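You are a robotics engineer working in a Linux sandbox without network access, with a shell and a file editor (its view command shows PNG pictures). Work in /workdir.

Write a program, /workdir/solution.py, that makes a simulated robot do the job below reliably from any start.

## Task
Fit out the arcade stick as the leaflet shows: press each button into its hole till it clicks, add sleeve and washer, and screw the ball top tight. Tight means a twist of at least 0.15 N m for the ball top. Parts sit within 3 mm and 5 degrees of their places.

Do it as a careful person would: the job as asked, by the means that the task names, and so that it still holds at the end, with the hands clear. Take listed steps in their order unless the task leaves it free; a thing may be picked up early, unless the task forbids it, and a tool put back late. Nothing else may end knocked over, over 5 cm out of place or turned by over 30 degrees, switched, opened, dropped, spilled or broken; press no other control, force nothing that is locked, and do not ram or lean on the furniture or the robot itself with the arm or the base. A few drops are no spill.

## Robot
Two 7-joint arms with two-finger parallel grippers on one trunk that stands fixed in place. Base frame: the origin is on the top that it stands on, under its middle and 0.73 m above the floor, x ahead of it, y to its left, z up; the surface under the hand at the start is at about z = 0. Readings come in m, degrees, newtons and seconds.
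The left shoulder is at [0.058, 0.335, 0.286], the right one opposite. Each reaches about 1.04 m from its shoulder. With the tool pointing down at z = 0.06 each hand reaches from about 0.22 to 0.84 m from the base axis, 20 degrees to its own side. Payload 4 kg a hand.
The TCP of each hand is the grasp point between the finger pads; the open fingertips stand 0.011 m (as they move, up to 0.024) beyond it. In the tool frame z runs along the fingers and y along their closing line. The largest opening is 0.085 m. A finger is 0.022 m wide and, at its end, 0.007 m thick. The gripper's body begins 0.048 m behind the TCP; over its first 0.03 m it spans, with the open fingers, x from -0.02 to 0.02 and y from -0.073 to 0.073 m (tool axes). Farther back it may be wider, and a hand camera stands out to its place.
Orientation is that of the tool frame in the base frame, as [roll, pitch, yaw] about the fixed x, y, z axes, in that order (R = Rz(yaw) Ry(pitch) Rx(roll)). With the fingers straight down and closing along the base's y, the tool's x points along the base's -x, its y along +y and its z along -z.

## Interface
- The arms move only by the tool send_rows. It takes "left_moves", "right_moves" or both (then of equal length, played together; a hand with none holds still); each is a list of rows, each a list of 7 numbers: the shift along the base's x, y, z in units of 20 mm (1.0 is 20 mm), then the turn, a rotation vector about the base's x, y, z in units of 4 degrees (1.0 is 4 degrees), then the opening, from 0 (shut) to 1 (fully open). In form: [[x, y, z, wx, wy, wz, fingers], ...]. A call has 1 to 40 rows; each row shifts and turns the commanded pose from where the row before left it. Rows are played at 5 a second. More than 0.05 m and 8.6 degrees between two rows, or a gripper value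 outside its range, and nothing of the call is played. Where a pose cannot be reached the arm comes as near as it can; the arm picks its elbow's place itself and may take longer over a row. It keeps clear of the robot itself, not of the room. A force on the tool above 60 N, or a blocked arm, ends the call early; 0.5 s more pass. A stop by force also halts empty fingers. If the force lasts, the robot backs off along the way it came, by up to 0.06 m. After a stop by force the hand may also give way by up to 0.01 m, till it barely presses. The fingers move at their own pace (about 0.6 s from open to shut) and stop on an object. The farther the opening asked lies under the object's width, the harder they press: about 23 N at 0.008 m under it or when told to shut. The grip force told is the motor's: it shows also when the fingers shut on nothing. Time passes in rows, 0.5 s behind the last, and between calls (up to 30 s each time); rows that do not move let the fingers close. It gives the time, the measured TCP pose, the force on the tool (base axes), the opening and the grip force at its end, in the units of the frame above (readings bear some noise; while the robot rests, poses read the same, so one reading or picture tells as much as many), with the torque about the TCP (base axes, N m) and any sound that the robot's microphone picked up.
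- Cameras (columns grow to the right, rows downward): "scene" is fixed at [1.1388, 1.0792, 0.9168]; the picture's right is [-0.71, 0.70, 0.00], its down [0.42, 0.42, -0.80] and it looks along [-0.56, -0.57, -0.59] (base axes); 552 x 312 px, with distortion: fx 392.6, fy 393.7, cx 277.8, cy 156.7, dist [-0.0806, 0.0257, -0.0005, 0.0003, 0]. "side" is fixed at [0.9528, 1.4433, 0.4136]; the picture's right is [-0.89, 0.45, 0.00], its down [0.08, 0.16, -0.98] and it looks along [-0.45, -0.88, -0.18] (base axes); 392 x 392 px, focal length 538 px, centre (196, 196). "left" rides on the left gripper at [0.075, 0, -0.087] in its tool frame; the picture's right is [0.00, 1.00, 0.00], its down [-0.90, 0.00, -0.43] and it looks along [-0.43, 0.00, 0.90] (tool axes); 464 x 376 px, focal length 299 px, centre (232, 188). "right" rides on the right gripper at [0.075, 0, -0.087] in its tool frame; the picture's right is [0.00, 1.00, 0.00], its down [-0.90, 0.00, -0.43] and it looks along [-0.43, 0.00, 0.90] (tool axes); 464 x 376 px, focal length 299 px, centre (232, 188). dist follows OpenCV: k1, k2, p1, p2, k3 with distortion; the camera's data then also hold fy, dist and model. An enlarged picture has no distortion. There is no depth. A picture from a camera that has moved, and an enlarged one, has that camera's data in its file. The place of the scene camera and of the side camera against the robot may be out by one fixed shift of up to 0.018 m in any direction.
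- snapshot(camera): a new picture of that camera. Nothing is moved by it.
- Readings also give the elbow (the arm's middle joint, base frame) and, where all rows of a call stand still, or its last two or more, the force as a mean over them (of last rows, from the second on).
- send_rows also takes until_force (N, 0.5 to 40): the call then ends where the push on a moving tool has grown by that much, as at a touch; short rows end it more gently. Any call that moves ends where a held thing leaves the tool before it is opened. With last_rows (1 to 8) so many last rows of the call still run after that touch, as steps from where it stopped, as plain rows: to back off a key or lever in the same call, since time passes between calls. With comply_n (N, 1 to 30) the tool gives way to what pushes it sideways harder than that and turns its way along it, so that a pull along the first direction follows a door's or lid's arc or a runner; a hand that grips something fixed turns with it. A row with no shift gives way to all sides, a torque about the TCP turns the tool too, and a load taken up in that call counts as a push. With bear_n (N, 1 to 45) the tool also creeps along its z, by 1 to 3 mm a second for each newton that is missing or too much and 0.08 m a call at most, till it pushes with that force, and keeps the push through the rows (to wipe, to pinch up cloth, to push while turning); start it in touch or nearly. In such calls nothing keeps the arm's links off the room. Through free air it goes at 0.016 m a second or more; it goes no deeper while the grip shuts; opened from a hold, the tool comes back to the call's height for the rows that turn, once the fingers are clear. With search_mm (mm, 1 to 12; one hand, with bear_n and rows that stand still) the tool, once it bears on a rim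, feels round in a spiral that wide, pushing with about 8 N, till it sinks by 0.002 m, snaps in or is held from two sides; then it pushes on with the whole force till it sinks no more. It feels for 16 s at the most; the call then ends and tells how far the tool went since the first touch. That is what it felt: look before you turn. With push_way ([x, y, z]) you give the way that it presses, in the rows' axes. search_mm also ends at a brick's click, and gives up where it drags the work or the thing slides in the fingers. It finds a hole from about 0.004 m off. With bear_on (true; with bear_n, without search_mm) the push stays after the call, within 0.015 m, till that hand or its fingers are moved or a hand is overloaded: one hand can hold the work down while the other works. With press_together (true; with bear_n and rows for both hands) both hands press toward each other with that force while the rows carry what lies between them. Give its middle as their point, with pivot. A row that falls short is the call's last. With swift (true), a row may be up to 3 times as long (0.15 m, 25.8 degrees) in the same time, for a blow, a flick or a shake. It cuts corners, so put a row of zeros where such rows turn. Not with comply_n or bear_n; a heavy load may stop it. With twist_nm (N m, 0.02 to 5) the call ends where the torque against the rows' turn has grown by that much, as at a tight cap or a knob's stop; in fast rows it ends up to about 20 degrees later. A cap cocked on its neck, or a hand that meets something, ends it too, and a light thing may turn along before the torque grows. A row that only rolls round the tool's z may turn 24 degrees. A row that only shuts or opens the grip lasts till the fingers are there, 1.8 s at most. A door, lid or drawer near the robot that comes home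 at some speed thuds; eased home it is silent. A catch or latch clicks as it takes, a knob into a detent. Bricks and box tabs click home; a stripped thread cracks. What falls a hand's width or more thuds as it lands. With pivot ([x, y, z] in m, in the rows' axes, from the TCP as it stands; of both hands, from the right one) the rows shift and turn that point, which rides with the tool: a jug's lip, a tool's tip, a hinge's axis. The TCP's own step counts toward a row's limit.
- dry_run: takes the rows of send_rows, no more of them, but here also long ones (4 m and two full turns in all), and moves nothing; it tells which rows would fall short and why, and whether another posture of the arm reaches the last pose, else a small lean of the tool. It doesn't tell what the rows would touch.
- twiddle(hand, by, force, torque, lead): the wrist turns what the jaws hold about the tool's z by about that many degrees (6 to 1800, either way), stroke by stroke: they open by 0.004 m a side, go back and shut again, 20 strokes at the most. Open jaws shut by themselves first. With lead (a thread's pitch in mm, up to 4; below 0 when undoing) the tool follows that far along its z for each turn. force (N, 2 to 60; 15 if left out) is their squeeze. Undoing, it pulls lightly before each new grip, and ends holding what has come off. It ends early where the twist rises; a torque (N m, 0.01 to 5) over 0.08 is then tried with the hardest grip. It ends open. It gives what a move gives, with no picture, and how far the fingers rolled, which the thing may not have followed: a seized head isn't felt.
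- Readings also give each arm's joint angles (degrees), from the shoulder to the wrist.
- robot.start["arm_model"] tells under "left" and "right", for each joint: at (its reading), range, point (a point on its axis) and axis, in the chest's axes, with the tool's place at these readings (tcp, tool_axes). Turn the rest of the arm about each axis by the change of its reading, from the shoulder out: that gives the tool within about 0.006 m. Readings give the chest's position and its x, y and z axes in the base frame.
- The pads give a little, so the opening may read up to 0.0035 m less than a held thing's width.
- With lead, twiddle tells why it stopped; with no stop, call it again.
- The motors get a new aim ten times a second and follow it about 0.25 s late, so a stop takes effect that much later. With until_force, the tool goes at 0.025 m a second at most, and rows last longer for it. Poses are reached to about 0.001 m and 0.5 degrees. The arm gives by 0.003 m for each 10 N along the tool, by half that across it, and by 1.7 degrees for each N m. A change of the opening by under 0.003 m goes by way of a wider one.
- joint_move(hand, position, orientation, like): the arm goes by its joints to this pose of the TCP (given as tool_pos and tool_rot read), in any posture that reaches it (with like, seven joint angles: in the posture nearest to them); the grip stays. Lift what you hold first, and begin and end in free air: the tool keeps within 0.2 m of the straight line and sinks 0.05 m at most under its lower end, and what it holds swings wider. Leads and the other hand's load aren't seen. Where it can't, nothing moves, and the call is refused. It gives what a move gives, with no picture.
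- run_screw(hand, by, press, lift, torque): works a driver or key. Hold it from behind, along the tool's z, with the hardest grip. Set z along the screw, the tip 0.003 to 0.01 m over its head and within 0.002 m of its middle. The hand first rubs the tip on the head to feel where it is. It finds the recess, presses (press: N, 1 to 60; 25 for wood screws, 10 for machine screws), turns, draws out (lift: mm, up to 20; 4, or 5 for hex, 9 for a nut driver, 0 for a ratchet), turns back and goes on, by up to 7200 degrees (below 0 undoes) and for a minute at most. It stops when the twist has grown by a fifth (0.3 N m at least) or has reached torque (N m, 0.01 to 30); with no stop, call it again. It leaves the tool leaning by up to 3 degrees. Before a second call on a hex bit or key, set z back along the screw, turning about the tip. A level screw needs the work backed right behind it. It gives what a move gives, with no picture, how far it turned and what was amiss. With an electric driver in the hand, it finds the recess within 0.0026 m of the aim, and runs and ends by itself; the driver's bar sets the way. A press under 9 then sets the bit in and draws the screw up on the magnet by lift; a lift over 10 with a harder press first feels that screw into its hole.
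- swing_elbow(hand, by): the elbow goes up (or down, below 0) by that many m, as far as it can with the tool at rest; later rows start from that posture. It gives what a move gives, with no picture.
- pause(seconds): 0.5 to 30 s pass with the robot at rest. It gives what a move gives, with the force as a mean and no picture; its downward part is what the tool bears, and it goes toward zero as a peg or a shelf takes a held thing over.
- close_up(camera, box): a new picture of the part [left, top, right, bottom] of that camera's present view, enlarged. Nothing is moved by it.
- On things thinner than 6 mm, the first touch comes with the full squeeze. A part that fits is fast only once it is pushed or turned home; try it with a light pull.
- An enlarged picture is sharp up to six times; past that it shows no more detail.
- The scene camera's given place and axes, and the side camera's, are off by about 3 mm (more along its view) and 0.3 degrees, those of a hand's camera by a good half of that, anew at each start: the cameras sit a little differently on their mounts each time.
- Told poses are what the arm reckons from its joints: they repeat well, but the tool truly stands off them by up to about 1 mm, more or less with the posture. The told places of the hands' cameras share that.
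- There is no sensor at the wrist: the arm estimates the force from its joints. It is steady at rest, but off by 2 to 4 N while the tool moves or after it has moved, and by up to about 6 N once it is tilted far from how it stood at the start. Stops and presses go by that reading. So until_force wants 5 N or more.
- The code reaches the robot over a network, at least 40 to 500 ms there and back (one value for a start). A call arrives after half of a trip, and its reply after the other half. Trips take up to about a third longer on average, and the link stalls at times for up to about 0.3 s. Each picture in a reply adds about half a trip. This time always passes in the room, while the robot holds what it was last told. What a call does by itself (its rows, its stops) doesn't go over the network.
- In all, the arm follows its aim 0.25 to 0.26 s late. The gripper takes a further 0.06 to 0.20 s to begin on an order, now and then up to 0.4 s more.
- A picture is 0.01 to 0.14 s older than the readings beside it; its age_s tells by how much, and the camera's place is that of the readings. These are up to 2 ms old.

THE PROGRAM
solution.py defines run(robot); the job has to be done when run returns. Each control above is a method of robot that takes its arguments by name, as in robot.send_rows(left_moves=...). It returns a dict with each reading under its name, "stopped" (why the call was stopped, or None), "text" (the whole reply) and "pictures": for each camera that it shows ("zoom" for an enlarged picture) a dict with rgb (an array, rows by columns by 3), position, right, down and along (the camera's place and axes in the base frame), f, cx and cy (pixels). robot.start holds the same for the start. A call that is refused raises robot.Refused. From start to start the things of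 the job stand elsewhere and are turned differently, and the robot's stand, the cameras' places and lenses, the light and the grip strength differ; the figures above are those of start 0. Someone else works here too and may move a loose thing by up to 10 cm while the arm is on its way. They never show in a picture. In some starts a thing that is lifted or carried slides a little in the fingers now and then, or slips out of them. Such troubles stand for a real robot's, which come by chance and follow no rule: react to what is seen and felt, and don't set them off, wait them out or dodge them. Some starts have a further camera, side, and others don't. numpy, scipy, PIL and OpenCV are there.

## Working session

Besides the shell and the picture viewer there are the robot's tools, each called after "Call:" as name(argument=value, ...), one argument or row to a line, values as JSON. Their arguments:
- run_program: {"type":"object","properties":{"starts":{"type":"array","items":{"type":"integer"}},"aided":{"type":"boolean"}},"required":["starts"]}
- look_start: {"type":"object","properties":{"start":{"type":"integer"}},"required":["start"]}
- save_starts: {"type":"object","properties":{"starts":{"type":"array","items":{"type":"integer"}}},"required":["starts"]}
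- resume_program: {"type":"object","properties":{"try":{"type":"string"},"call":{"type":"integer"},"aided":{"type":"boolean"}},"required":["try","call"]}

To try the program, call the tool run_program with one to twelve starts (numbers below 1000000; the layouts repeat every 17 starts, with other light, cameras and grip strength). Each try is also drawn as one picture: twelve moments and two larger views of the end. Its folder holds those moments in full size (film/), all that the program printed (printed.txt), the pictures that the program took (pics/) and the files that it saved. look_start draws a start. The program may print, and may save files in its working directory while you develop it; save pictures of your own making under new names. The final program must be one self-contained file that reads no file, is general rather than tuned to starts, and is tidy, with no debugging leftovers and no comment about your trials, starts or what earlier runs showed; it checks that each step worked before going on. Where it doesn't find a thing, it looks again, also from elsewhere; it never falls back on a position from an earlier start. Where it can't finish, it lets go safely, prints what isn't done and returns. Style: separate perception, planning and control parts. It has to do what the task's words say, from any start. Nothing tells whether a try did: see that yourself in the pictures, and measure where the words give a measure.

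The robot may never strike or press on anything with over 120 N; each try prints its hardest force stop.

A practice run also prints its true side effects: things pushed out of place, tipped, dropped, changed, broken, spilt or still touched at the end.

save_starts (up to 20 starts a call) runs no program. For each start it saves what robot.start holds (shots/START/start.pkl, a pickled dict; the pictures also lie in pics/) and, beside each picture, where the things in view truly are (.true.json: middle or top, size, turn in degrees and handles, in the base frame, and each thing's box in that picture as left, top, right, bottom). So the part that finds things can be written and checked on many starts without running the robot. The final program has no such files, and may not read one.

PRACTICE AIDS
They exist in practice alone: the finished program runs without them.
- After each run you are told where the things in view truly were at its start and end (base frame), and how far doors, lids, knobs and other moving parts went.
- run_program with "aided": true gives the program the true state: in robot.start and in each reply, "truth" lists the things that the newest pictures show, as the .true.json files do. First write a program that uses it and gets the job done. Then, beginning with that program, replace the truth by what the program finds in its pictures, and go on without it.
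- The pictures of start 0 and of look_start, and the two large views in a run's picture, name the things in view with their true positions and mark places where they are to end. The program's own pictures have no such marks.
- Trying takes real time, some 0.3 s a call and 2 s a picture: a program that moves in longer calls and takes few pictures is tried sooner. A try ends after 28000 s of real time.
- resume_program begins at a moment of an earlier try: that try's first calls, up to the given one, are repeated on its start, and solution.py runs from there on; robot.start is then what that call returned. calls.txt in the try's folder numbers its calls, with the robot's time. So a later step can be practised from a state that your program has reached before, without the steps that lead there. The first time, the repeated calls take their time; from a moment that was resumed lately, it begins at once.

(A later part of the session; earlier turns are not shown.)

```bash
cd /workdir; sed -n 331,600p src/30_planning.py
```

```text
    chain = obstacles.own
    ends = np.array([start, goal])
    at_ends = obstacles.posture_clearance(ends, spheres)
    end_p, end_R, _, _ = chain.forward(ends)

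    def is_free(a, b):
        q = np.linspace(a, b, 3 + int(np.degrees(np.abs(a - b)).max() / 1.5))
        p = chain.forward(q)[0]
        if p[:, 2].min() < min(p[0, 2], p[-1, 2]) - 0.04 or segment_distance(p, p[0], p[-1] + 1e-6).max() > 0.17:
            return False
        need = np.min([np.full(len(q), 0.014)] + [at_ends[k] - 0.002 + 0.03 * np.abs(q - ends[k]).max(1)
                                                  for k in (0, 1)], 0)
        return (obstacles.posture_clearance(q, spheres) > need).all()

    if is_free(start, goal):
        return [goal]
    rises = np.repeat([0.03, 0.06, 0.1, 0.16], 2)
    lifted, arrived = chain.track(np.tile(ends, (4, 1)), np.tile(end_p, (4, 1)) + rises[:, None] * UP,
                                  np.tile(end_R, (4, 1, 1)), 6)
    nodes = np.concatenate([ends, lifted[arrived & (chain.slack(lifted) > 2)]])
    between = np.linspace(start, goal, 7)[1:-1]
    raised, arrived = chain.track(between, chain.forward(between)[0] * [1, 1, 0] + (end_p[:, 2].max() + 0.03) * UP,
                                  chain.forward(between)[1], 6)
    nodes = np.concatenate([nodes, between, raised[arrived & (chain.slack(raised) > 2)]])
    blocked = {(0, 1)}
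    free = set()
    for spread in (0.0, 0.25, 0.5, 0.9):
        if spread:
            extra = start + rng.random((250, 1)) * (goal - start) + rng.normal(0, spread, (250, 7))
            extra = extra[(chain.slack(extra) > 5) & (chain.forward(extra)[1][:, 2, 2] < -0.3)]
            nodes = np.concatenate([nodes, extra[obstacles.posture_clearance(extra, spheres) > 0.025][:30]])
        usable = np.r_[True, True, obstacles.posture_clearance(nodes[2:], spheres) > min(0.014, at_ends.min())]
        cost = (travel_time(nodes[:, None], nodes[None]) + 1.2) * np.outer(usable, usable)
        cost += 3 * chain.forward(nodes)[0][:, 2] * (cost > 0)
        for _ in range(120):
            for i, j in blocked:
                cost[i, j] = cost[j, i] = 0
            distance, previous = dijkstra(cost, indices=0, return_predecessors=True)
            if not np.isfinite(distance[1]):
                break
            path = [1]
            while path[0] != 0:
                path.insert(0, previous[path[0]])
            for edge in zip(path, path[1:]):
                if edge not in free and not is_free(nodes[edge[0]], nodes[edge[1]]):
                    blocked.add(edge)
                    break
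                free.add(edge)
            else:
                return list(nodes[path[1:]])
    return None


def plan_views(obstacles, q_now, target, distances, spheres, slant=0.0, earlier=(), side=None):
    """Ways to aim the hand's camera at a point, about slant degrees off the vertical, unlike the earlier views.

    side is the direction from the point toward the camera's wanted place, if that matters.
    """
    yaw, pitch, distance = (x.ravel() for x in np.meshgrid(np.arange(0, 360, 20), np.arange(-26, 50, 12), distances))
    R = tool_axes(yaw, pitch)
    along = R @ CAMERA_AXES[2]
    p = target - along * distance[:, None] - R @ CAMERA_PLACE
    cost = 0.06 * np.abs(angle_between(along, -UP) - slant) + 15 * np.abs(distance - distances[0])
    if side is not None:
        cost = cost + 0.1 * angle_between(along[:, :2], -side[:2])
    for view in earlier:
        cost = cost + 0.08 * np.maximum(1.3 * slant - angle_between(along, view.axes[2]), 0)
        cost = cost + 0.04 * np.maximum(90 - angle_between(R[:, :, 1], view.axes[0]), 0)
    return rank_reaches(obstacles.with_floor(HOVER - 0.025), q_now, p, R, np.zeros(3), spheres, cost, need=0.025)


def plan_parking(obstacles, q_now, work, other_shoulder):
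    """Postures in which this arm is out of the other's way to the work, the best first; it stays if it may."""
    chain = obstacles.own
    q = np.concatenate([q_now[None], chain.rest_postures])
    links = chain.links(q)
    body = np.concatenate([links[:, 1:], (links[:, 1:] + links[:, :-1]) / 2], 1)[..., :2]
    apart = np.min([segment_distance(body, other_shoulder[:2], spot[:2]).min(1) for spot in work], 0)
    cost = 0.3 * travel_time(q, q_now) + 3 * length(links[:, 4] - links[0, 4]) - 25 * np.minimum(apart, 0.24)
    near = np.argsort(cost)[:2500]
    room = obstacles.with_floor(HOVER + 0.02).posture_clearance(q[near], hand_spheres(FULL_GAP))
    room[near == 0] = 0.07
    order = np.argsort(cost[near] - 20 * np.minimum(room, 0.07))
    return np.concatenate([q[near[order[room[order] > 0.02][:6]]], q[:1]])


def rise_to_hover(p, R, spheres):
    return np.maximum(HOVER - lowest_point(p, R, spheres), 0.045)[:, None]


def plain_grip(kind, lean):
    """A part as it sits in the fingers, in the tool frame, when the tool leans from its axis by some degrees."""
    shape = SHAPES[kind]
    return Part(kind, (tip_reach(shape.width) - shape.bite) * UP, UP @ tool_axes(0, lean))


@dataclass
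class Grasp:
    reach: Reach
    held: Part      # as it will sit in the fingers
    low: bool       # the fingertips have to go down to the floor
    widths: tuple   # the least and the most that the fingers may close on


def plan_grasps(obstacles, q_now, part, lean, noise):
    """Ways to grip a part with the tool leaning from its axis; noise(n) gives n costs that vary the choice."""
    shape, floor = part.shape, obstacles.world.floor_under(part)
    R = part.frame.R @ tool_axes(np.arange(0, 360, 10), lean)
    R = R[(angle_between(R[:, :, 2], -UP) < MAX_SLANT) & (np.abs(R[:, 2, 1]) < 0.37)]
    p = part.centre - R[:, :, 2] * (tip_reach(shape.width) - shape.bite)
    spheres = np.concatenate([hand_spheres(shape.width + APPROACH_PLAY), hand_spheres(shape.width)[:9]])
    padded = spheres + np.outer(spheres[:, 3] > 0.01, [0, 0, 0, 0.004])
    rise = np.maximum(floor + 0.002 - lowest_point(p, R, padded), 0)
    p = p + rise[:, None] * (UP - R[:, :, 1] * R[:, 2, 1:2]) / (1 - R[:, 2, 1:2] ** 2)
    grip = np.einsum("nji,nj->ni", R, part.centre - p + 0.0016 * UP * (rise[:, None] > 0))
    keep = (grip[:, 2] < tip_reach(shape.width) + 0.0005 * (shape is SLEEVE) - 0.0004) & (np.abs(grip[:, 0]) < 0.008)
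    p, R, rise, grip = (np.concatenate([x[keep]] * 2) for x in (p, R, rise, grip))
    slanted = np.arange(len(p)) >= len(p) / 2
    way = np.where(slanted[:, None], R[:, :, 2] / R[:, 2:, 2], UP)
    cost = 0.015 * angle_between(R[:, :, 2], -UP) + 3 * np.abs(R[:, 2, 1]) + 2 * slanted + noise(len(p))
    reaches = rank_reaches(obstacles.with_floor(-0.02), q_now, p, R, way * rise_to_hover(p, R, spheres),
                           hand_spheres(shape.width + APPROACH_PLAY), cost + 0.04 * abs(lean), need=0.0012)
    return [Grasp(r, Part(part.kind, grip[r.index], part.axis @ r.pose.R), rise[r.index] > 0, (shape.width,) * 2)
            for r in reaches]


def plan_pinch(obstacles, q_now, part, can_follow, noise):
    """Ways to pinch a part from above whichever way it lies, only to get it out of a tight place."""
    shape, floor = part.shape, obstacles.world.floor_under(part)
    widths = (1.6 * shape.radius, max(Part(part.kind, part.centre, direction(90, t)).span for t in range(0, 91, 5)))
    yaw, pitch, aside = (x.ravel() for x in np.meshgrid(np.arange(0, 360, 10), (0, 18, -18, 36, -36), (0, -6, 6)))
    R = tool_axes(yaw, pitch)
    p = part.middle + R[:, :, 0] * aside[:, None] / 1000 - R[:, :, 2] * (tip_reach(shape.width) - 0.008)
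    spheres = hand_spheres(widths[1] + APPROACH_PLAY)
    rise = np.maximum(floor + 0.002 - lowest_point(p, R, np.concatenate([spheres, hand_spheres(shape.width)])), 0)
    p = p + rise[:, None] * UP
    oblique = np.abs(np.sin(2 * np.radians(angle_between(R[:, :, 1], part.axis)))) * (shape is not BALL)
    cost = 0.04 * np.abs(pitch) + 0.15 * np.abs(aside) + 4 * oblique + noise(len(p))
    reaches = rank_reaches(obstacles.without(part).with_floor(-0.02), q_now, p, R, UP * rise_to_hover(p, R, spheres),
                           spheres, cost, need=0.0012)
    grasps = [Grasp(r, part.in_frame(r.pose), rise[r.index] > 0, widths) for r in reaches]
    return grasps if grasps and can_follow(grasps[0].held, grasps[0].reach.hover) else []


def plan_pick(obstacles, q_now, part, max_lean, can_follow, noise):
    """The best grasps of a part among those after which can_follow(held, posture) finds a way on."""
    found = []
    for size in (x for x in (0, 10, 19, 29, 45, 57, 72, 87, 102, 117, 132) if x <= max_lean):
        for lean in {size, -size}:
            grasps = plan_grasps(obstacles, q_now, part, lean, noise)
            if grasps and can_follow(grasps[0].held, grasps[0].reach.hover):
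                found += grasps
        if any(g.reach.clearance > 0.0035 and g.reach.cost < 8 for g in found):
            break
    return sorted(found, key=lambda g: g.reach.cost)[:6]


def blindness(world, p, R):
    """A cost for poses over the case from which the hand's camera sees few of the printed rings."""
    rings = world.case.to_world(RINGS * [1, 1, 0])
    x = (np.einsum("nji,nkj->nki", R, rings - p[:, None]) - CAMERA_PLACE) @ CAMERA_AXES.T
    in_sight = (np.abs(x[..., 0]) < 0.7 * x[..., 2]) & (np.abs(x[..., 1] + 0.2 * x[..., 2]) < 0.4 * x[..., 2])
    return 0.3 * np.maximum(3 - in_sight.sum(1), 0)


def plan_carry(obstacles, q_now, held, centres, costs, frame, tilt, need, drawback):
    """Ways to bring the held part's grip point to one of the centres, its axis tilted from the frame's z.

    drawback(p, R) gives a further cost for each pose of the tool.
    """
    down = tool_axes(0, 0)
    R = np.concatenate([frame @ spin(UP, np.radians(np.arange(0, 360, 12)))
                        @ align(down @ held.axis, direction(azimuth, tilt)) @ down
                        for azimuth in ((0, 180) if tilt else (0,))])
    R = R[angle_between(R[:, :, 2], -UP) < MAX_SLANT]
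    p = (np.reshape(centres, (-1, 1, 3)) - R @ held.centre).reshape(-1, 3)
    R, costs = np.tile(R, (len(centres), 1, 1)), np.repeat(costs, len(R))
    spheres = hand_spheres(held.span + RELEASE_PLAY)
    back = UP * rise_to_hover(p, R, np.concatenate([spheres, load_spheres(held)]))
    return rank_reaches(obstacles, q_now, p, R, back, spheres, costs + drawback(p, R), need)


def plan_insertion(obstacles, q_now, held, step):
    if angle_between(held.axis, -UP) > held.shape.max_lean + 6:
        return []
    world, heights = obstacles.world, np.array(FITTINGS[held.shape].releases)
    for tilt in FITTINGS[held.shape].tilts:
        reaches = plan_carry(obstacles, q_now, held, [world.home(step, h).centre for h in heights],
                             250 * (heights - heights[0]), world.case.R, tilt, 0.002,
                             lambda p, R: blindness(world, p + 0.03 * UP, R))
        if reaches:
            return reaches
    return []


def pose_for(held, target, R):
    """The tool's pose, turned least from R, that puts the held part on the target."""
    askew = rotvec_of(align(R @ held.axis, target.axis))
    R = turn(unit(askew) * max(length(askew) - np.radians(FITTINGS[held.shape].tilts[-1]), 0)) @ R
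    return Pose(target.centre - R @ held.centre, R)


def release_pose(obstacles, q_now, held, step, R):
    """The lowest pose on the way in at which the opened fingers touch nothing, or None."""
    for height in FITTINGS[held.shape].releases:
        pose = pose_for(held, obstacles.world.home(step, height), R)
        p, axes = pose.p[None], pose.R[None]
        q, arrived = obstacles.own.track(q_now[None], p, axes, 6)
        if (obstacles.hand_clearance(p, axes, hand_spheres(held.shape.width + RELEASE_PLAY))[0] > 0.0012
                and arrived[0] and obstacles.own.slack(q)[0] > 2):
            return pose
    return None


def free_spots(obstacles, near, shoulders):
    """Level spots with room around them and in easy reach from one of the shoulders, and a cost for each."""
    world = obstacles.world
    spots = np.unique(np.round(np.reshape(world.level, (-1, 2)) / 0.002), axis=0) * 0.002
    spots = spots[outside_hull(spots, world.table) < 0.005]
    spots = np.concatenate([spots, [near[:2]]])
    points = np.column_stack([spots, np.full(len(spots), 0.02)])
    room = np.min([obstacles.things(points), obstacles.cloth(points) + 0.02, obstacles.robot(points) - 0.04], 0)
    strain = np.min([np.abs(length(spots - s[:2]) - 0.45) for s in shoulders], 0)
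    cost = 4 * length(spots - near[:2]) + 60 * np.maximum(0.055 - room, 0) + 25 * np.maximum(strain - 0.15, 0)
    cost[-1] += 3
    chosen = []
    for k in np.argsort(cost):
        if room[k] > 0.022 and strain[k] < 0.26 and all(length(spots[k] - spots[j]) > 0.03 for j in chosen):
            chosen.append(k)
    return spots[chosen[:14]], cost[chosen[:14]]


def plan_put_down(obstacles, q_now, held, shoulders, tilts, noise):
    """Ways to set the held part down at the first of the tilts that the grip allows, for an arm to take it again."""
    spots, costs = free_spots(obstacles, obstacles.own.pose(q_now).p, shoulders)

    def next_grasp(p, R):
        """A lying part is taken next with the hand leaning toward its head."""
        if not 0 < tilt < 135:
            return noise(len(p))
        axis = R @ held.axis
        then = tool_axes(np.degrees(np.arctan2(axis[:, 1], axis[:, 0])), -42)
        tcp = p + R @ held.centre - then[:, :, 2] * plain_grip(held.kind, 0).centre[2]
        room = obstacles.with_floor(-0.03).hand_clearance(tcp, then, hand_spheres(held.shape.width + APPROACH_PLAY))
        strain = np.min([np.abs(length((tcp - 0.29 * then[:, :, 2] - s)[:, :2]) - 0.48) for s in shoulders], 0)
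        return 30 * np.maximum(strain - 0.12, 0) + 6 * ramp(room, 0.012, 0) + noise(len(p))

    for tilt in tilts:
        height = MAT_THICKNESS - Part(held.kind, np.zeros(3), direction(0, tilt)).lowest
        reaches = plan_carry(obstacles.with_floor(-0.005), q_now, held, np.c_[spots, np.full(len(spots), height)],
                             costs + noise(len(costs)), np.eye(3), tilt, 0.005, next_grasp)
        if reaches:
            return reaches
    return []


def plan_press(obstacles, q_now, button):
    """Ways to set the shut fingertips on the middle of a button."""
    yaw, lean = (x.ravel() for x in np.meshgrid(np.arange(0, 360, 15), (0, 10, -10, 20, -20)))
    R = button.frame.R @ tool_axes(yaw, lean)
    low_edge = -np.sign(R[:, :, 0] @ button.axis) * 0.009 * (lean != 0)
    tips = np.column_stack([low_edge, 0 * low_edge, np.full(len(R), tip_reach(0))])
    p = button.centre + button.axis * button.shape.top - apply(R, tips)
    cost = 0.15 * np.abs(lean) + blindness(obstacles.world, p + 0.05 * UP, R)
    return rank_reaches(obstacles.without(button), q_now, p, R, 0.05 * UP, hand_spheres(0), cost)
```

```bash
cd /workdir; cat src/40_control.py; cat src/50_lookout.py
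```

```text
# ======================================================================================
# Control
# ======================================================================================

class Setback(Exception):
    """A step went wrong in a way that a fresh look and another try may mend."""


class Slipped(Setback):
    """The held part left the fingers."""


class Arm:
    """One arm with its gripper and camera. Rows are relative, so it keeps the commanded pose."""

    def __init__(self, robot, name):
        self.robot, self.name, self.reading = robot, name, robot.start
        chest = Pose(np.array(robot.start["chest position"]), np.transpose(robot.start["chest axes"]))
        self.chain = Chain(robot.start["arm_model"][name], chest)
        self.aim = self.pose
        self.opening = float(np.clip(self.gap / FULL_GAP, 0, 1))
        self.mount = np.zeros(6)    # shift and turn of the camera on its mount; zero till it is measured
        self.held = None            # the part in the fingers, in the tool frame
        self.sounds = []

    @property
    def pose(self):
        axes = Rotation.from_euler("xyz", self.reading[self.name + "_tool_rot"], degrees=True)
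        return Pose(np.array(self.reading[self.name + "_tool_pos"]), axes.as_matrix())

    @property
    def q(self):
        return np.radians(self.reading[self.name + "_joint angles"])

    @property
    def gap(self):
        return self.reading[self.name + "_finger_gap"]

    @property
    def load(self):
        """The held part, in the base frame."""
        return self.held.out_of_frame(self.pose)

    @property
    def spheres(self):
        return np.concatenate([hand_spheres(self.gap)] + ([load_spheres(self.held)] if self.held else []))

    def _take(self, reply):
        self.reading = reply
        self.sounds += [line for line in reply["text"].splitlines() if line.startswith("heard")]
        if self.held is not None and ("left the tool" in reply["text"] or self.gap < self.held.shape.radius):
            self.aim = self.pose
            raise Slipped("the part slipped out of the fingers")

    def _rows(self, start, goal, step):
        shift, twist = goal.p - start.p, np.degrees(rotvec_of(goal.R @ start.R.T))
        count = int(np.clip(np.ceil(max(length(shift) / step, length(twist) / 6)), 1, 38))
        return [[*map(float, shift / count / 0.02), *map(float, twist / count / 4), self.opening]] * count

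    def _still(self, count):
        return [[0.0] * 6 + [self.opening]] * count

    def _send(self, rows, **options):
        self._take(self.robot.send_rows(**{self.name + "_moves": rows}, **options))

    def settle(self):
        self._send(self._still(2))

    def corrected(self, goal):
        """The pose to command so that the tool comes to the goal; in free air it rests slightly off its aim."""
        return Pose(goal.p + self.aim.p - self.pose.p, goal.R @ self.pose.R.T @ self.aim.R)

    def move(self, goal, step=0.012):
        """Straight to a pose through free air."""
        self._send(self._rows(self.aim, goal, step) + self._still(1))
        self.aim = goal
        if self.reading["stopped"] or "out of reach" in self.reading["text"]:
            self.aim = self.pose
            if length(self.pose.p - goal.p) > 0.004:
                raise Setback("the hand did not get where it was sent")

    def feel(self, goal, force=6.0, step=0.005):
        """Straight toward a pose till something is touched; tells whether it was."""
        start = self.aim
        self._send(self._rows(start, goal, step), until_force=force)
        text, way = self.reading["text"], unit(goal.p - start.p)
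        self.aim = goal
        if "out of reach" in text or (self.reading["stopped"] and "row's line" not in text):
            self.aim = self.pose
            if length(self.pose.p - goal.p) > 0.003 and not self.reading["stopped"]:
                raise Setback("the hand did not get where it was sent")
        elif self.reading["stopped"]:
            self.aim = Pose(start.p + way * ((self.pose.p - start.p) @ way), goal.R)
        return bool(self.reading["stopped"])

    def search(self, way, width_mm, force=8.0):
        """Feels round in a spiral till the held part sinks onto its place."""
        self._send(self._still(4), bear_n=force, search_mm=width_mm, push_way=[float(x) for x in way])
        self.aim = self.pose

    def set_gap(self, gap):
        """Opens or shuts the fingers and waits for them."""
        self.opening = float(np.clip(gap / FULL_GAP, 0, 1))
        self._send(self._still(3))

    def release(self, gap):
        self.held = None
        self.set_gap(gap)

    def joint_move(self, q, splits=3):
        """By the joints to a posture; tells whether the robot took the order.

        A refused move is split where the upper arm passes the vertical, or else in the middle.
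        """
        goal, now = self.chain.pose(q), self.q
        try:
            reply = self.robot.joint_move(
                hand=self.name, position=[float(x) for x in goal.p], like=[float(x) for x in np.degrees(q)],
                orientation=[float(x) for x in Rotation.from_matrix(goal.R).as_euler("xyz", degrees=True)])
        except self.robot.Refused:
            share = now[1] / (now[1] - q[1]) if now[1] * q[1] < -0.002 else 0.5
            return splits > 0 and all(self.joint_move(x, splits - 1) for x in (now + share * (q - now), q))
        self._take(reply)
        self.aim = goal
        if reply["stopped"] or length(self.pose.p - goal.p) > 0.004:
            self.aim = self.pose
            raise Setback("the arm was stopped on its way")
        return True

    def twiddle(self, degrees, torque, lead_mm):
        """Turns what lies between the fingers; gives the degrees after which the torque was met, or None."""
        self.held = None
        self._take(self.robot.twiddle(hand=self.name, by=degrees, torque=torque, lead=lead_mm))
        self.aim, self.opening = self.pose, float(np.clip(self.gap / FULL_GAP, 0, 1))
        rolled = re.search(r"fingers rolled: (-?[\d.]+)", self.reading["text"])
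        return abs(float(rolled[1])) if rolled and "rose to the torque" in self.reading["text"] else None

    def _view(self, picture):
        return View(picture, self.mount, self.pose, self.gap)

    def snapshot(self):
        return self._view(self.robot.snapshot(camera=self.name)["pictures"][self.name])

    def close_up(self, point, half_size):
        """An enlarged picture of what lies within half_size of a point."""
        lens = self.robot.start["pictures"][self.name]
        size = np.array(lens["rgb"].shape[1::-1], float)
        x = CAMERA_AXES @ (self.pose.to_local(point) - CAMERA_PLACE)
        depth = max(x[2], 0.03)
        half = size * np.clip(lens["f"] * half_size / depth / size[1], 1 / 12, 0.45)
        middle = np.clip([lens["cx"], lens["cy"]] + lens["f"] * x[:2] / depth, half, size - half)
        box = [float(v) for v in (*(middle - half), *(middle + half))]
        return self._view(self.robot.close_up(camera=self.name, box=box)["pictures"]["zoom"])


class Rig:
    """The two arms and their travel among the known things. One arm works while the other is parked."""

    def __init__(self, robot, world):
        self.world, self.rng = world, np.random.default_rng(0)
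        self.working, self.idle = Arm(robot, "left"), Arm(robot, "right")

    def obstacles(self, arm, other_posture=None):
        other = self.idle if arm is self.working else self.working
        posture = other.q if other_posture is None else other_posture
        return Obstacles(self.world, arm.chain, other.chain.links(posture[None])[0], self.world.parts)

    def rise(self, arm):
        """Straight up to the height at which the hand may travel."""
        short = HOVER - lowest_point(arm.aim.p[None], arm.aim.R[None], arm.spheres)[0]
        if short > 0.006:
            arm.move(arm.aim.shifted(short * UP))

    def travel(self, arm, postures):
        """Goes to the first of the postures to which there is a free way, and gives its index."""
        self.rise(arm)
        for index, posture in enumerate(postures):
            if np.abs(posture - arm.q).max() < 0.01:
                return index
            route = plan_route(self.obstacles(arm).with_floor(HOVER - 0.02), arm.q, posture, arm.spheres, self.rng)
            if route is not None and all(arm.joint_move(q) for q in route):
                return index
        raise Setback("there is no free way for the arm")

    def reach(self, arm, reaches):
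        """Goes to the hover of one of the reaches and comes to rest there."""
        index = self.travel(arm, [r.hover for r in reaches])
        arm.settle()
        return index

    def parking(self, arm, work):
        other = self.idle if arm is self.working else self.working
        return plan_parking(self.obstacles(arm), arm.q, work, other.chain.shoulder)

    def park(self, arm, work):
        self.travel(arm, self.parking(arm, work))

    def choose(self, plan, work, switch=True):
        """Makes that arm the working one for which plan(arm, obstacles) finds something, and gives what it finds.

        work holds the places that the other arm has to leave free.
        """
        found = plan(self.working, self.obstacles(self.working))
        for arm, other in [(self.working, self.idle), (self.idle, self.working)][:1 + switch]:
            if not found:
                postures = self.parking(other, work)
                if plan(arm, self.obstacles(arm, postures[0])):
                    self.travel(other, postures)
                    self.working, self.idle = arm, other
                    found = plan(arm, self.obstacles(arm))
        return found


# ======================================================================================
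# The job
# ======================================================================================

# Where the camera is aimed in a search, in the leaflet's frame: before the leaflet first, then all round.
NEAR_AIMS = ((-0.15, -0.16), (0.1, -0.14), (0.33, -0.14), (0.33, -0.36), (0.1, -0.36), (-0.15, -0.38))
FAR_AIMS = ((-0.4, -0.4), (-0.42, -0.12), (0.38, 0.04), (0.56, -0.14), (0.56, -0.4), (0.33, -0.58), (0.05, -0.58))


class Lookout:
    """Moves the cameras about and keeps the world up to date with what they show."""

    def __init__(self, robot, rig):
        self.robot, self.rig, self.world = robot, rig, rig.world
        self.case_is_fresh = False
        self.vain_searches = 0      # in a row

    def look_at(self, target, distances, slant=0, earlier=(), side=None, switch=True):
        """Aims the working arm's camera at a point; tells whether it could."""
        rig = self.rig

        def plan(arm, obstacles):
            spheres = np.concatenate([arm.spheres, hand_spheres(FULL_GAP)])
            return plan_views(obstacles, arm.q, target, distances, spheres, slant, earlier, side)

        reaches = rig.choose(plan, [target], switch and rig.working.held is None)
        if not reaches:
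            return False
        try:
            rig.reach(rig.working, reaches)
        except Slipped:
            raise
        except Setback:
            return False
        return True

    def tour(self, first=()):
        """Aims the camera at one place after another, and yields at each with empty fingers out of its way."""
        offset = self.rig.rng.uniform(-0.05, 0.05, 2) * (self.vain_searches > 0)
        near, far = ([self.world.leaflet.to_world([*(aim + offset), 0.02]) for aim in aims]
                     for aims in (NEAR_AIMS, FAR_AIMS))
        for targets, distances, slant in ((first, (0.34, 0.4, 0.46), 0), (near + far, (0.38, 0.44, 0.32), 0),
                                          (list(first) + near, (0.3, 0.36, 0.42), 35)):
            for target in targets:
                if self.look_at(target, distances, slant):
                    arm = self.rig.working
                    if arm.held is None and arm.gap < FULL_GAP - 0.005:
                        arm.set_gap(FULL_GAP)
                    yield arm

    def locate_leaflet(self):
        rig, pictures = self.rig, self.robot.start["pictures"]
        views = [View(pictures["scene"])]
        views += [View(pictures[arm.name], tool=arm.pose, gap=arm.gap) for arm in (rig.working, rig.idle)]
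        self.world.leaflet = find_leaflet(views)
        shoulder = rig.working.chain.shoulder
        for azimuth in (-20, -60, 20):
            if self.world.leaflet is None:
                p = shoulder * [1, 1, 0] + 0.3 * direction(azimuth, 90) + 0.34 * UP
                rig.travel(rig.working, [r.hover for r in rank_reaches(
                    rig.obstacles(rig.working), rig.working.q, p[None], tool_axes([azimuth], [25]), np.zeros(3),
                    rig.working.spheres)])
                views[0] = View(self.robot.snapshot(camera="scene")["pictures"]["scene"])
                views.append(rig.working.snapshot())
                self.world.leaflet = find_leaflet(views)
        if self.world.leaflet is None:
            raise Setback("the leaflet was not found")

    def measure_leaflet(self):
        """Betters the leaflet's frame by a look from close by, since the scene camera's place is not well known."""
        world = self.world
        if self.look_at(world.leaflet.to_world(0.25 * LEAFLET_TOP), (0.42, 0.48, 0.36), 25):
            world.leaflet = refine_leaflet(self.rig.working.snapshot(), world.leaflet)

    def locate_case(self):
        world = self.world
        for arm in self.tour([world.case.p] if world.case else []):
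            case = find_case(arm.snapshot(), arm.mount)
            if case is not None:
                world.case = case
                world.table += list(case.to_world(np.c_[CASE_HALF * [[1, 1], [1, -1], [-1, 1], [-1, -1]],
                                                        np.zeros(4)])[:, :2])
                return
        raise Setback("the case was not found")

    def calibrate(self):
        """Measures how the working arm's camera sits on its mount, from three looks at the printed rings."""
        arm, world, views = self.rig.working, self.world, []
        for slant in (10, 30, 30):
            if self.look_at(world.case.p, (0.26, 0.32, 0.4), slant, views, switch=False):
                views.append(arm.snapshot())
        if len(views) < 2:
            return False
        case, mount, share = fit_case(views, world.case, np.zeros(6), CALIBRATING, world.parts,
                                      (7, 5, 4, 3, 2, 1, 0.6, 0.6))
        if share > 0.45:
            world.case, arm.mount = case, mount
        return share > 0.45

    def track_case(self):
        """Measures the case anew; tells whether that went without finding it moved and without moving the hand.

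        Where the rings don't show from here it looks from above, and relies on that look the next time.
        """
        arm, world, before = self.rig.working, self.world, self.world.case
        view = arm.snapshot()
        case, _, share = fit_case([view], before, arm.mount, TRACKING, world.parts + ([arm.load] if arm.held else []))
        if share < 0.5:
            case = find_case(view, arm.mount)
        if case is None and self.case_is_fresh:
            return True
        if case is None:
            self.locate_case()
            self.case_is_fresh = True
            return False
        world.case = case
        return length(case.to_world(RINGS * [1, 1, 0]) - before.to_world(RINGS * [1, 1, 0])).max() < 0.006

    def is_known(self, view, spot):
        pixel = view.project(spot)
        return any(part_distance(view.on_plane(pixel, part.middle), part) < 0.006 for part in self.world.parts)

    def is_doubted(self, view, spot):
        """Whether it has twice come to nothing to go for what shows at a spot."""
        pixel = view.project(spot)
        return sum(length(view.on_plane(pixel, point) - point) < 0.02 for point in self.world.doubts) > 1

    def is_backdrop(self, view, spot):
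        """Whether what shows at a spot is print on the leaflet or lies by the wall."""
        leaflet = self.world.leaflet
        hit = view.on_plane(view.project(spot), leaflet.p, leaflet.R @ np.cross([1, 0, 0], LEAFLET_TOP))
        u, _, height = leaflet.to_local(hit)
        return (view.depth(hit) > 0 and abs(u) < LEAFLET_HALF_WIDTH + 0.005 and 0.001 < height < LEAFLET_TOP[2]
                or leaflet.to_local(spot)[1] > 0.2)

    def add_part(self, part):
        """Takes a part into the world, unless its place is taken; one that all but stands upright does so."""
        world = self.world
        if part.tilt < 4:
            part = Part(part.kind, part.middle - UP * (part.shape.bottom + part.shape.top) / 2, UP, part.score)
        if any(part_distance(part.middle, other) < 0.002 for other in world.parts):
            return None
        world.loose.append(part)
        world.table.append(part.centre[:2])
        return part

    def scan(self, near=None, fallen=False):
        """Takes a picture, and a close-up of each blob that may be a missing part or lies near a point.

        Only parts that may have fallen are looked for on the case.
        """
        arm, world = self.rig.working, self.world
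        view = arm.snapshot()
        if near is None:
            cloth, level = map_table(view)
            world.cloth += [spot for spot in cloth if world.leaflet.to_local([*spot, 0])[1] < 0.1]
            world.level += level
        for kind, spots in spot_parts(view, 0.02).items():
            tries = 4 if kind in HUES else 3 if near is None else 1
            for spot in spots:
                if near is None:
                    wanted = world.missing(kind) > 0 and not self.is_doubted(view, spot)
                else:
                    wanted = length((spot - near)[:2]) < 0.075
                top = view.on_plane(view.project(spot), world.case.p + 0.01 * UP)
                floor = MAT_THICKNESS / 2
                if world.over_case(top, 0.004):
                    spot, floor, wanted = top, top[2] - 0.01, wanted and fallen
                if wanted and tries and not self.is_backdrop(view, spot) and not self.is_known(view, spot):
                    tries -= 1
                    part = identify_part(arm.close_up(spot, 0.04), kind, spot, floor, fallen=fallen)
                    if part is not None and max(floor - 0.032, -0.009) < part.lowest < floor + 0.06:
                        self.add_part(part)

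    def search(self, kinds, first=(), fallen=False):
        """Looks round till no part of these kinds is missing."""
        for _ in self.tour(first):
            self.scan(fallen=fallen)
            if all(self.world.missing(kind) <= 0 for kind in kinds):
                self.vain_searches = 0
                return
        self.vain_searches += 1

    def confirm(self, part):
        """A fresh close look at a loose part. Gives the part as it lies now, or forgets it and gives None."""
        view = self.rig.working.close_up(part.middle, 0.036)
        if self.world.over_case(part.centre):
            view.hidden_below = self.world.floor_under(part) - 0.002
        seen = identify_part(view, part.kind, part.middle, self.world.floor_under(part), part)
        self.world.loose.remove(part)
        if seen is None:
            return None
        if seen.shape is BALL:
            seen = Part(seen.kind, seen.centre, part.axis, seen.score)
        elif seen.shape is SLEEVE and 45 < seen.tilt < 135 and seen.axis @ part.axis < 0:
            seen = seen.flipped()
        seen = self.add_part(seen)
        return seen if seen and seen.kind == part.kind else None

    def inspect_ball(self, ball):
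        """Looks for the ball's hole from all sides; if none shows, it is taken to lie as was thought."""
        views = []
        while len(views) < 4 and self.look_at(ball.centre, (0.24, 0.3, 0.36), 52, views):
            views.append(self.rig.working.close_up(ball.centre, 0.034))
            seen = match_part(views[-1], [ball], 0.012)
            axis = find_hole(views[-1], seen) if seen else None
            if axis is not None:
                return self.world.replace(ball, Part(ball.kind, seen.centre, axis, seen.score))
        return ball

    def inspect_sleeve(self, sleeve):
        """Looks at both ends of a lying sleeve to tell which of them is its chamfered top."""
        ways, votes = [sleeve, sleeve.flipped()], np.zeros(2)
        for side in (sleeve.axis, -sleeve.axis):
            if self.look_at(sleeve.middle, (0.2, 0.26, 0.32), 52, side=side):
                view = self.rig.working.close_up(sleeve.middle, 0.034)
                seen = [match_part(view, [way], 0.01) for way in ways]
                votes += [part.evidence() if part else 0 for part in seen]
                ways = [new or old for new, old in zip(seen, ways)]
        return self.world.replace(sleeve, ways[votes.argmax()])

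    def check_grip(self):
        """Measures anew how the held part sits in the fingers; tells whether it was seen."""
        arm = self.rig.working
        seen = match_held(arm.close_up(arm.load.middle, 0.03), arm.held)
        if seen is None or abs(seen.centre[1]) > 0.003 or abs(seen.axis[1]) > 0.2:
            return False
        arm.held = Part(seen.kind, seen.centre, arm.held.axis) if seen.shape is BALL else seen
        return True

    def check_place(self, step):
        """The part of a step as it sits at its place, or None if it is not seen there.

        A picture tells little about distance, so the part may be shifted a bit along the line of sight toward its axis.
        """
        world, home = self.world, self.world.home(step)
        view = self.rig.working.close_up(home.centre + 0.004 * UP, 0.036)
        view.hidden_below = world.home(step, 0.0).centre[2] - 0.0003
        heights = np.linspace(step[2], FITTINGS[home.shape].entry, 6)
        guesses = [world.home(step, h) for h in heights] + [home.flipped()] * (home.shape is SLEEVE)
        seen = match_part(view, guesses, 0.004, 0.38)
        if seen is None:
            return None
        seen = seen.flipped() if seen.tilt > 90 else seen
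        sight = unit(seen.centre - view.eye)
        across, off = (sight @ home.frame.R)[:2], home.frame.to_local(seen.centre)[:2]
        shift = np.clip(-(across @ off) / (across @ across + 0.03), -0.004, 0.004)
        return Part(seen.kind, seen.centre + shift * sight, seen.axis, seen.score)
```

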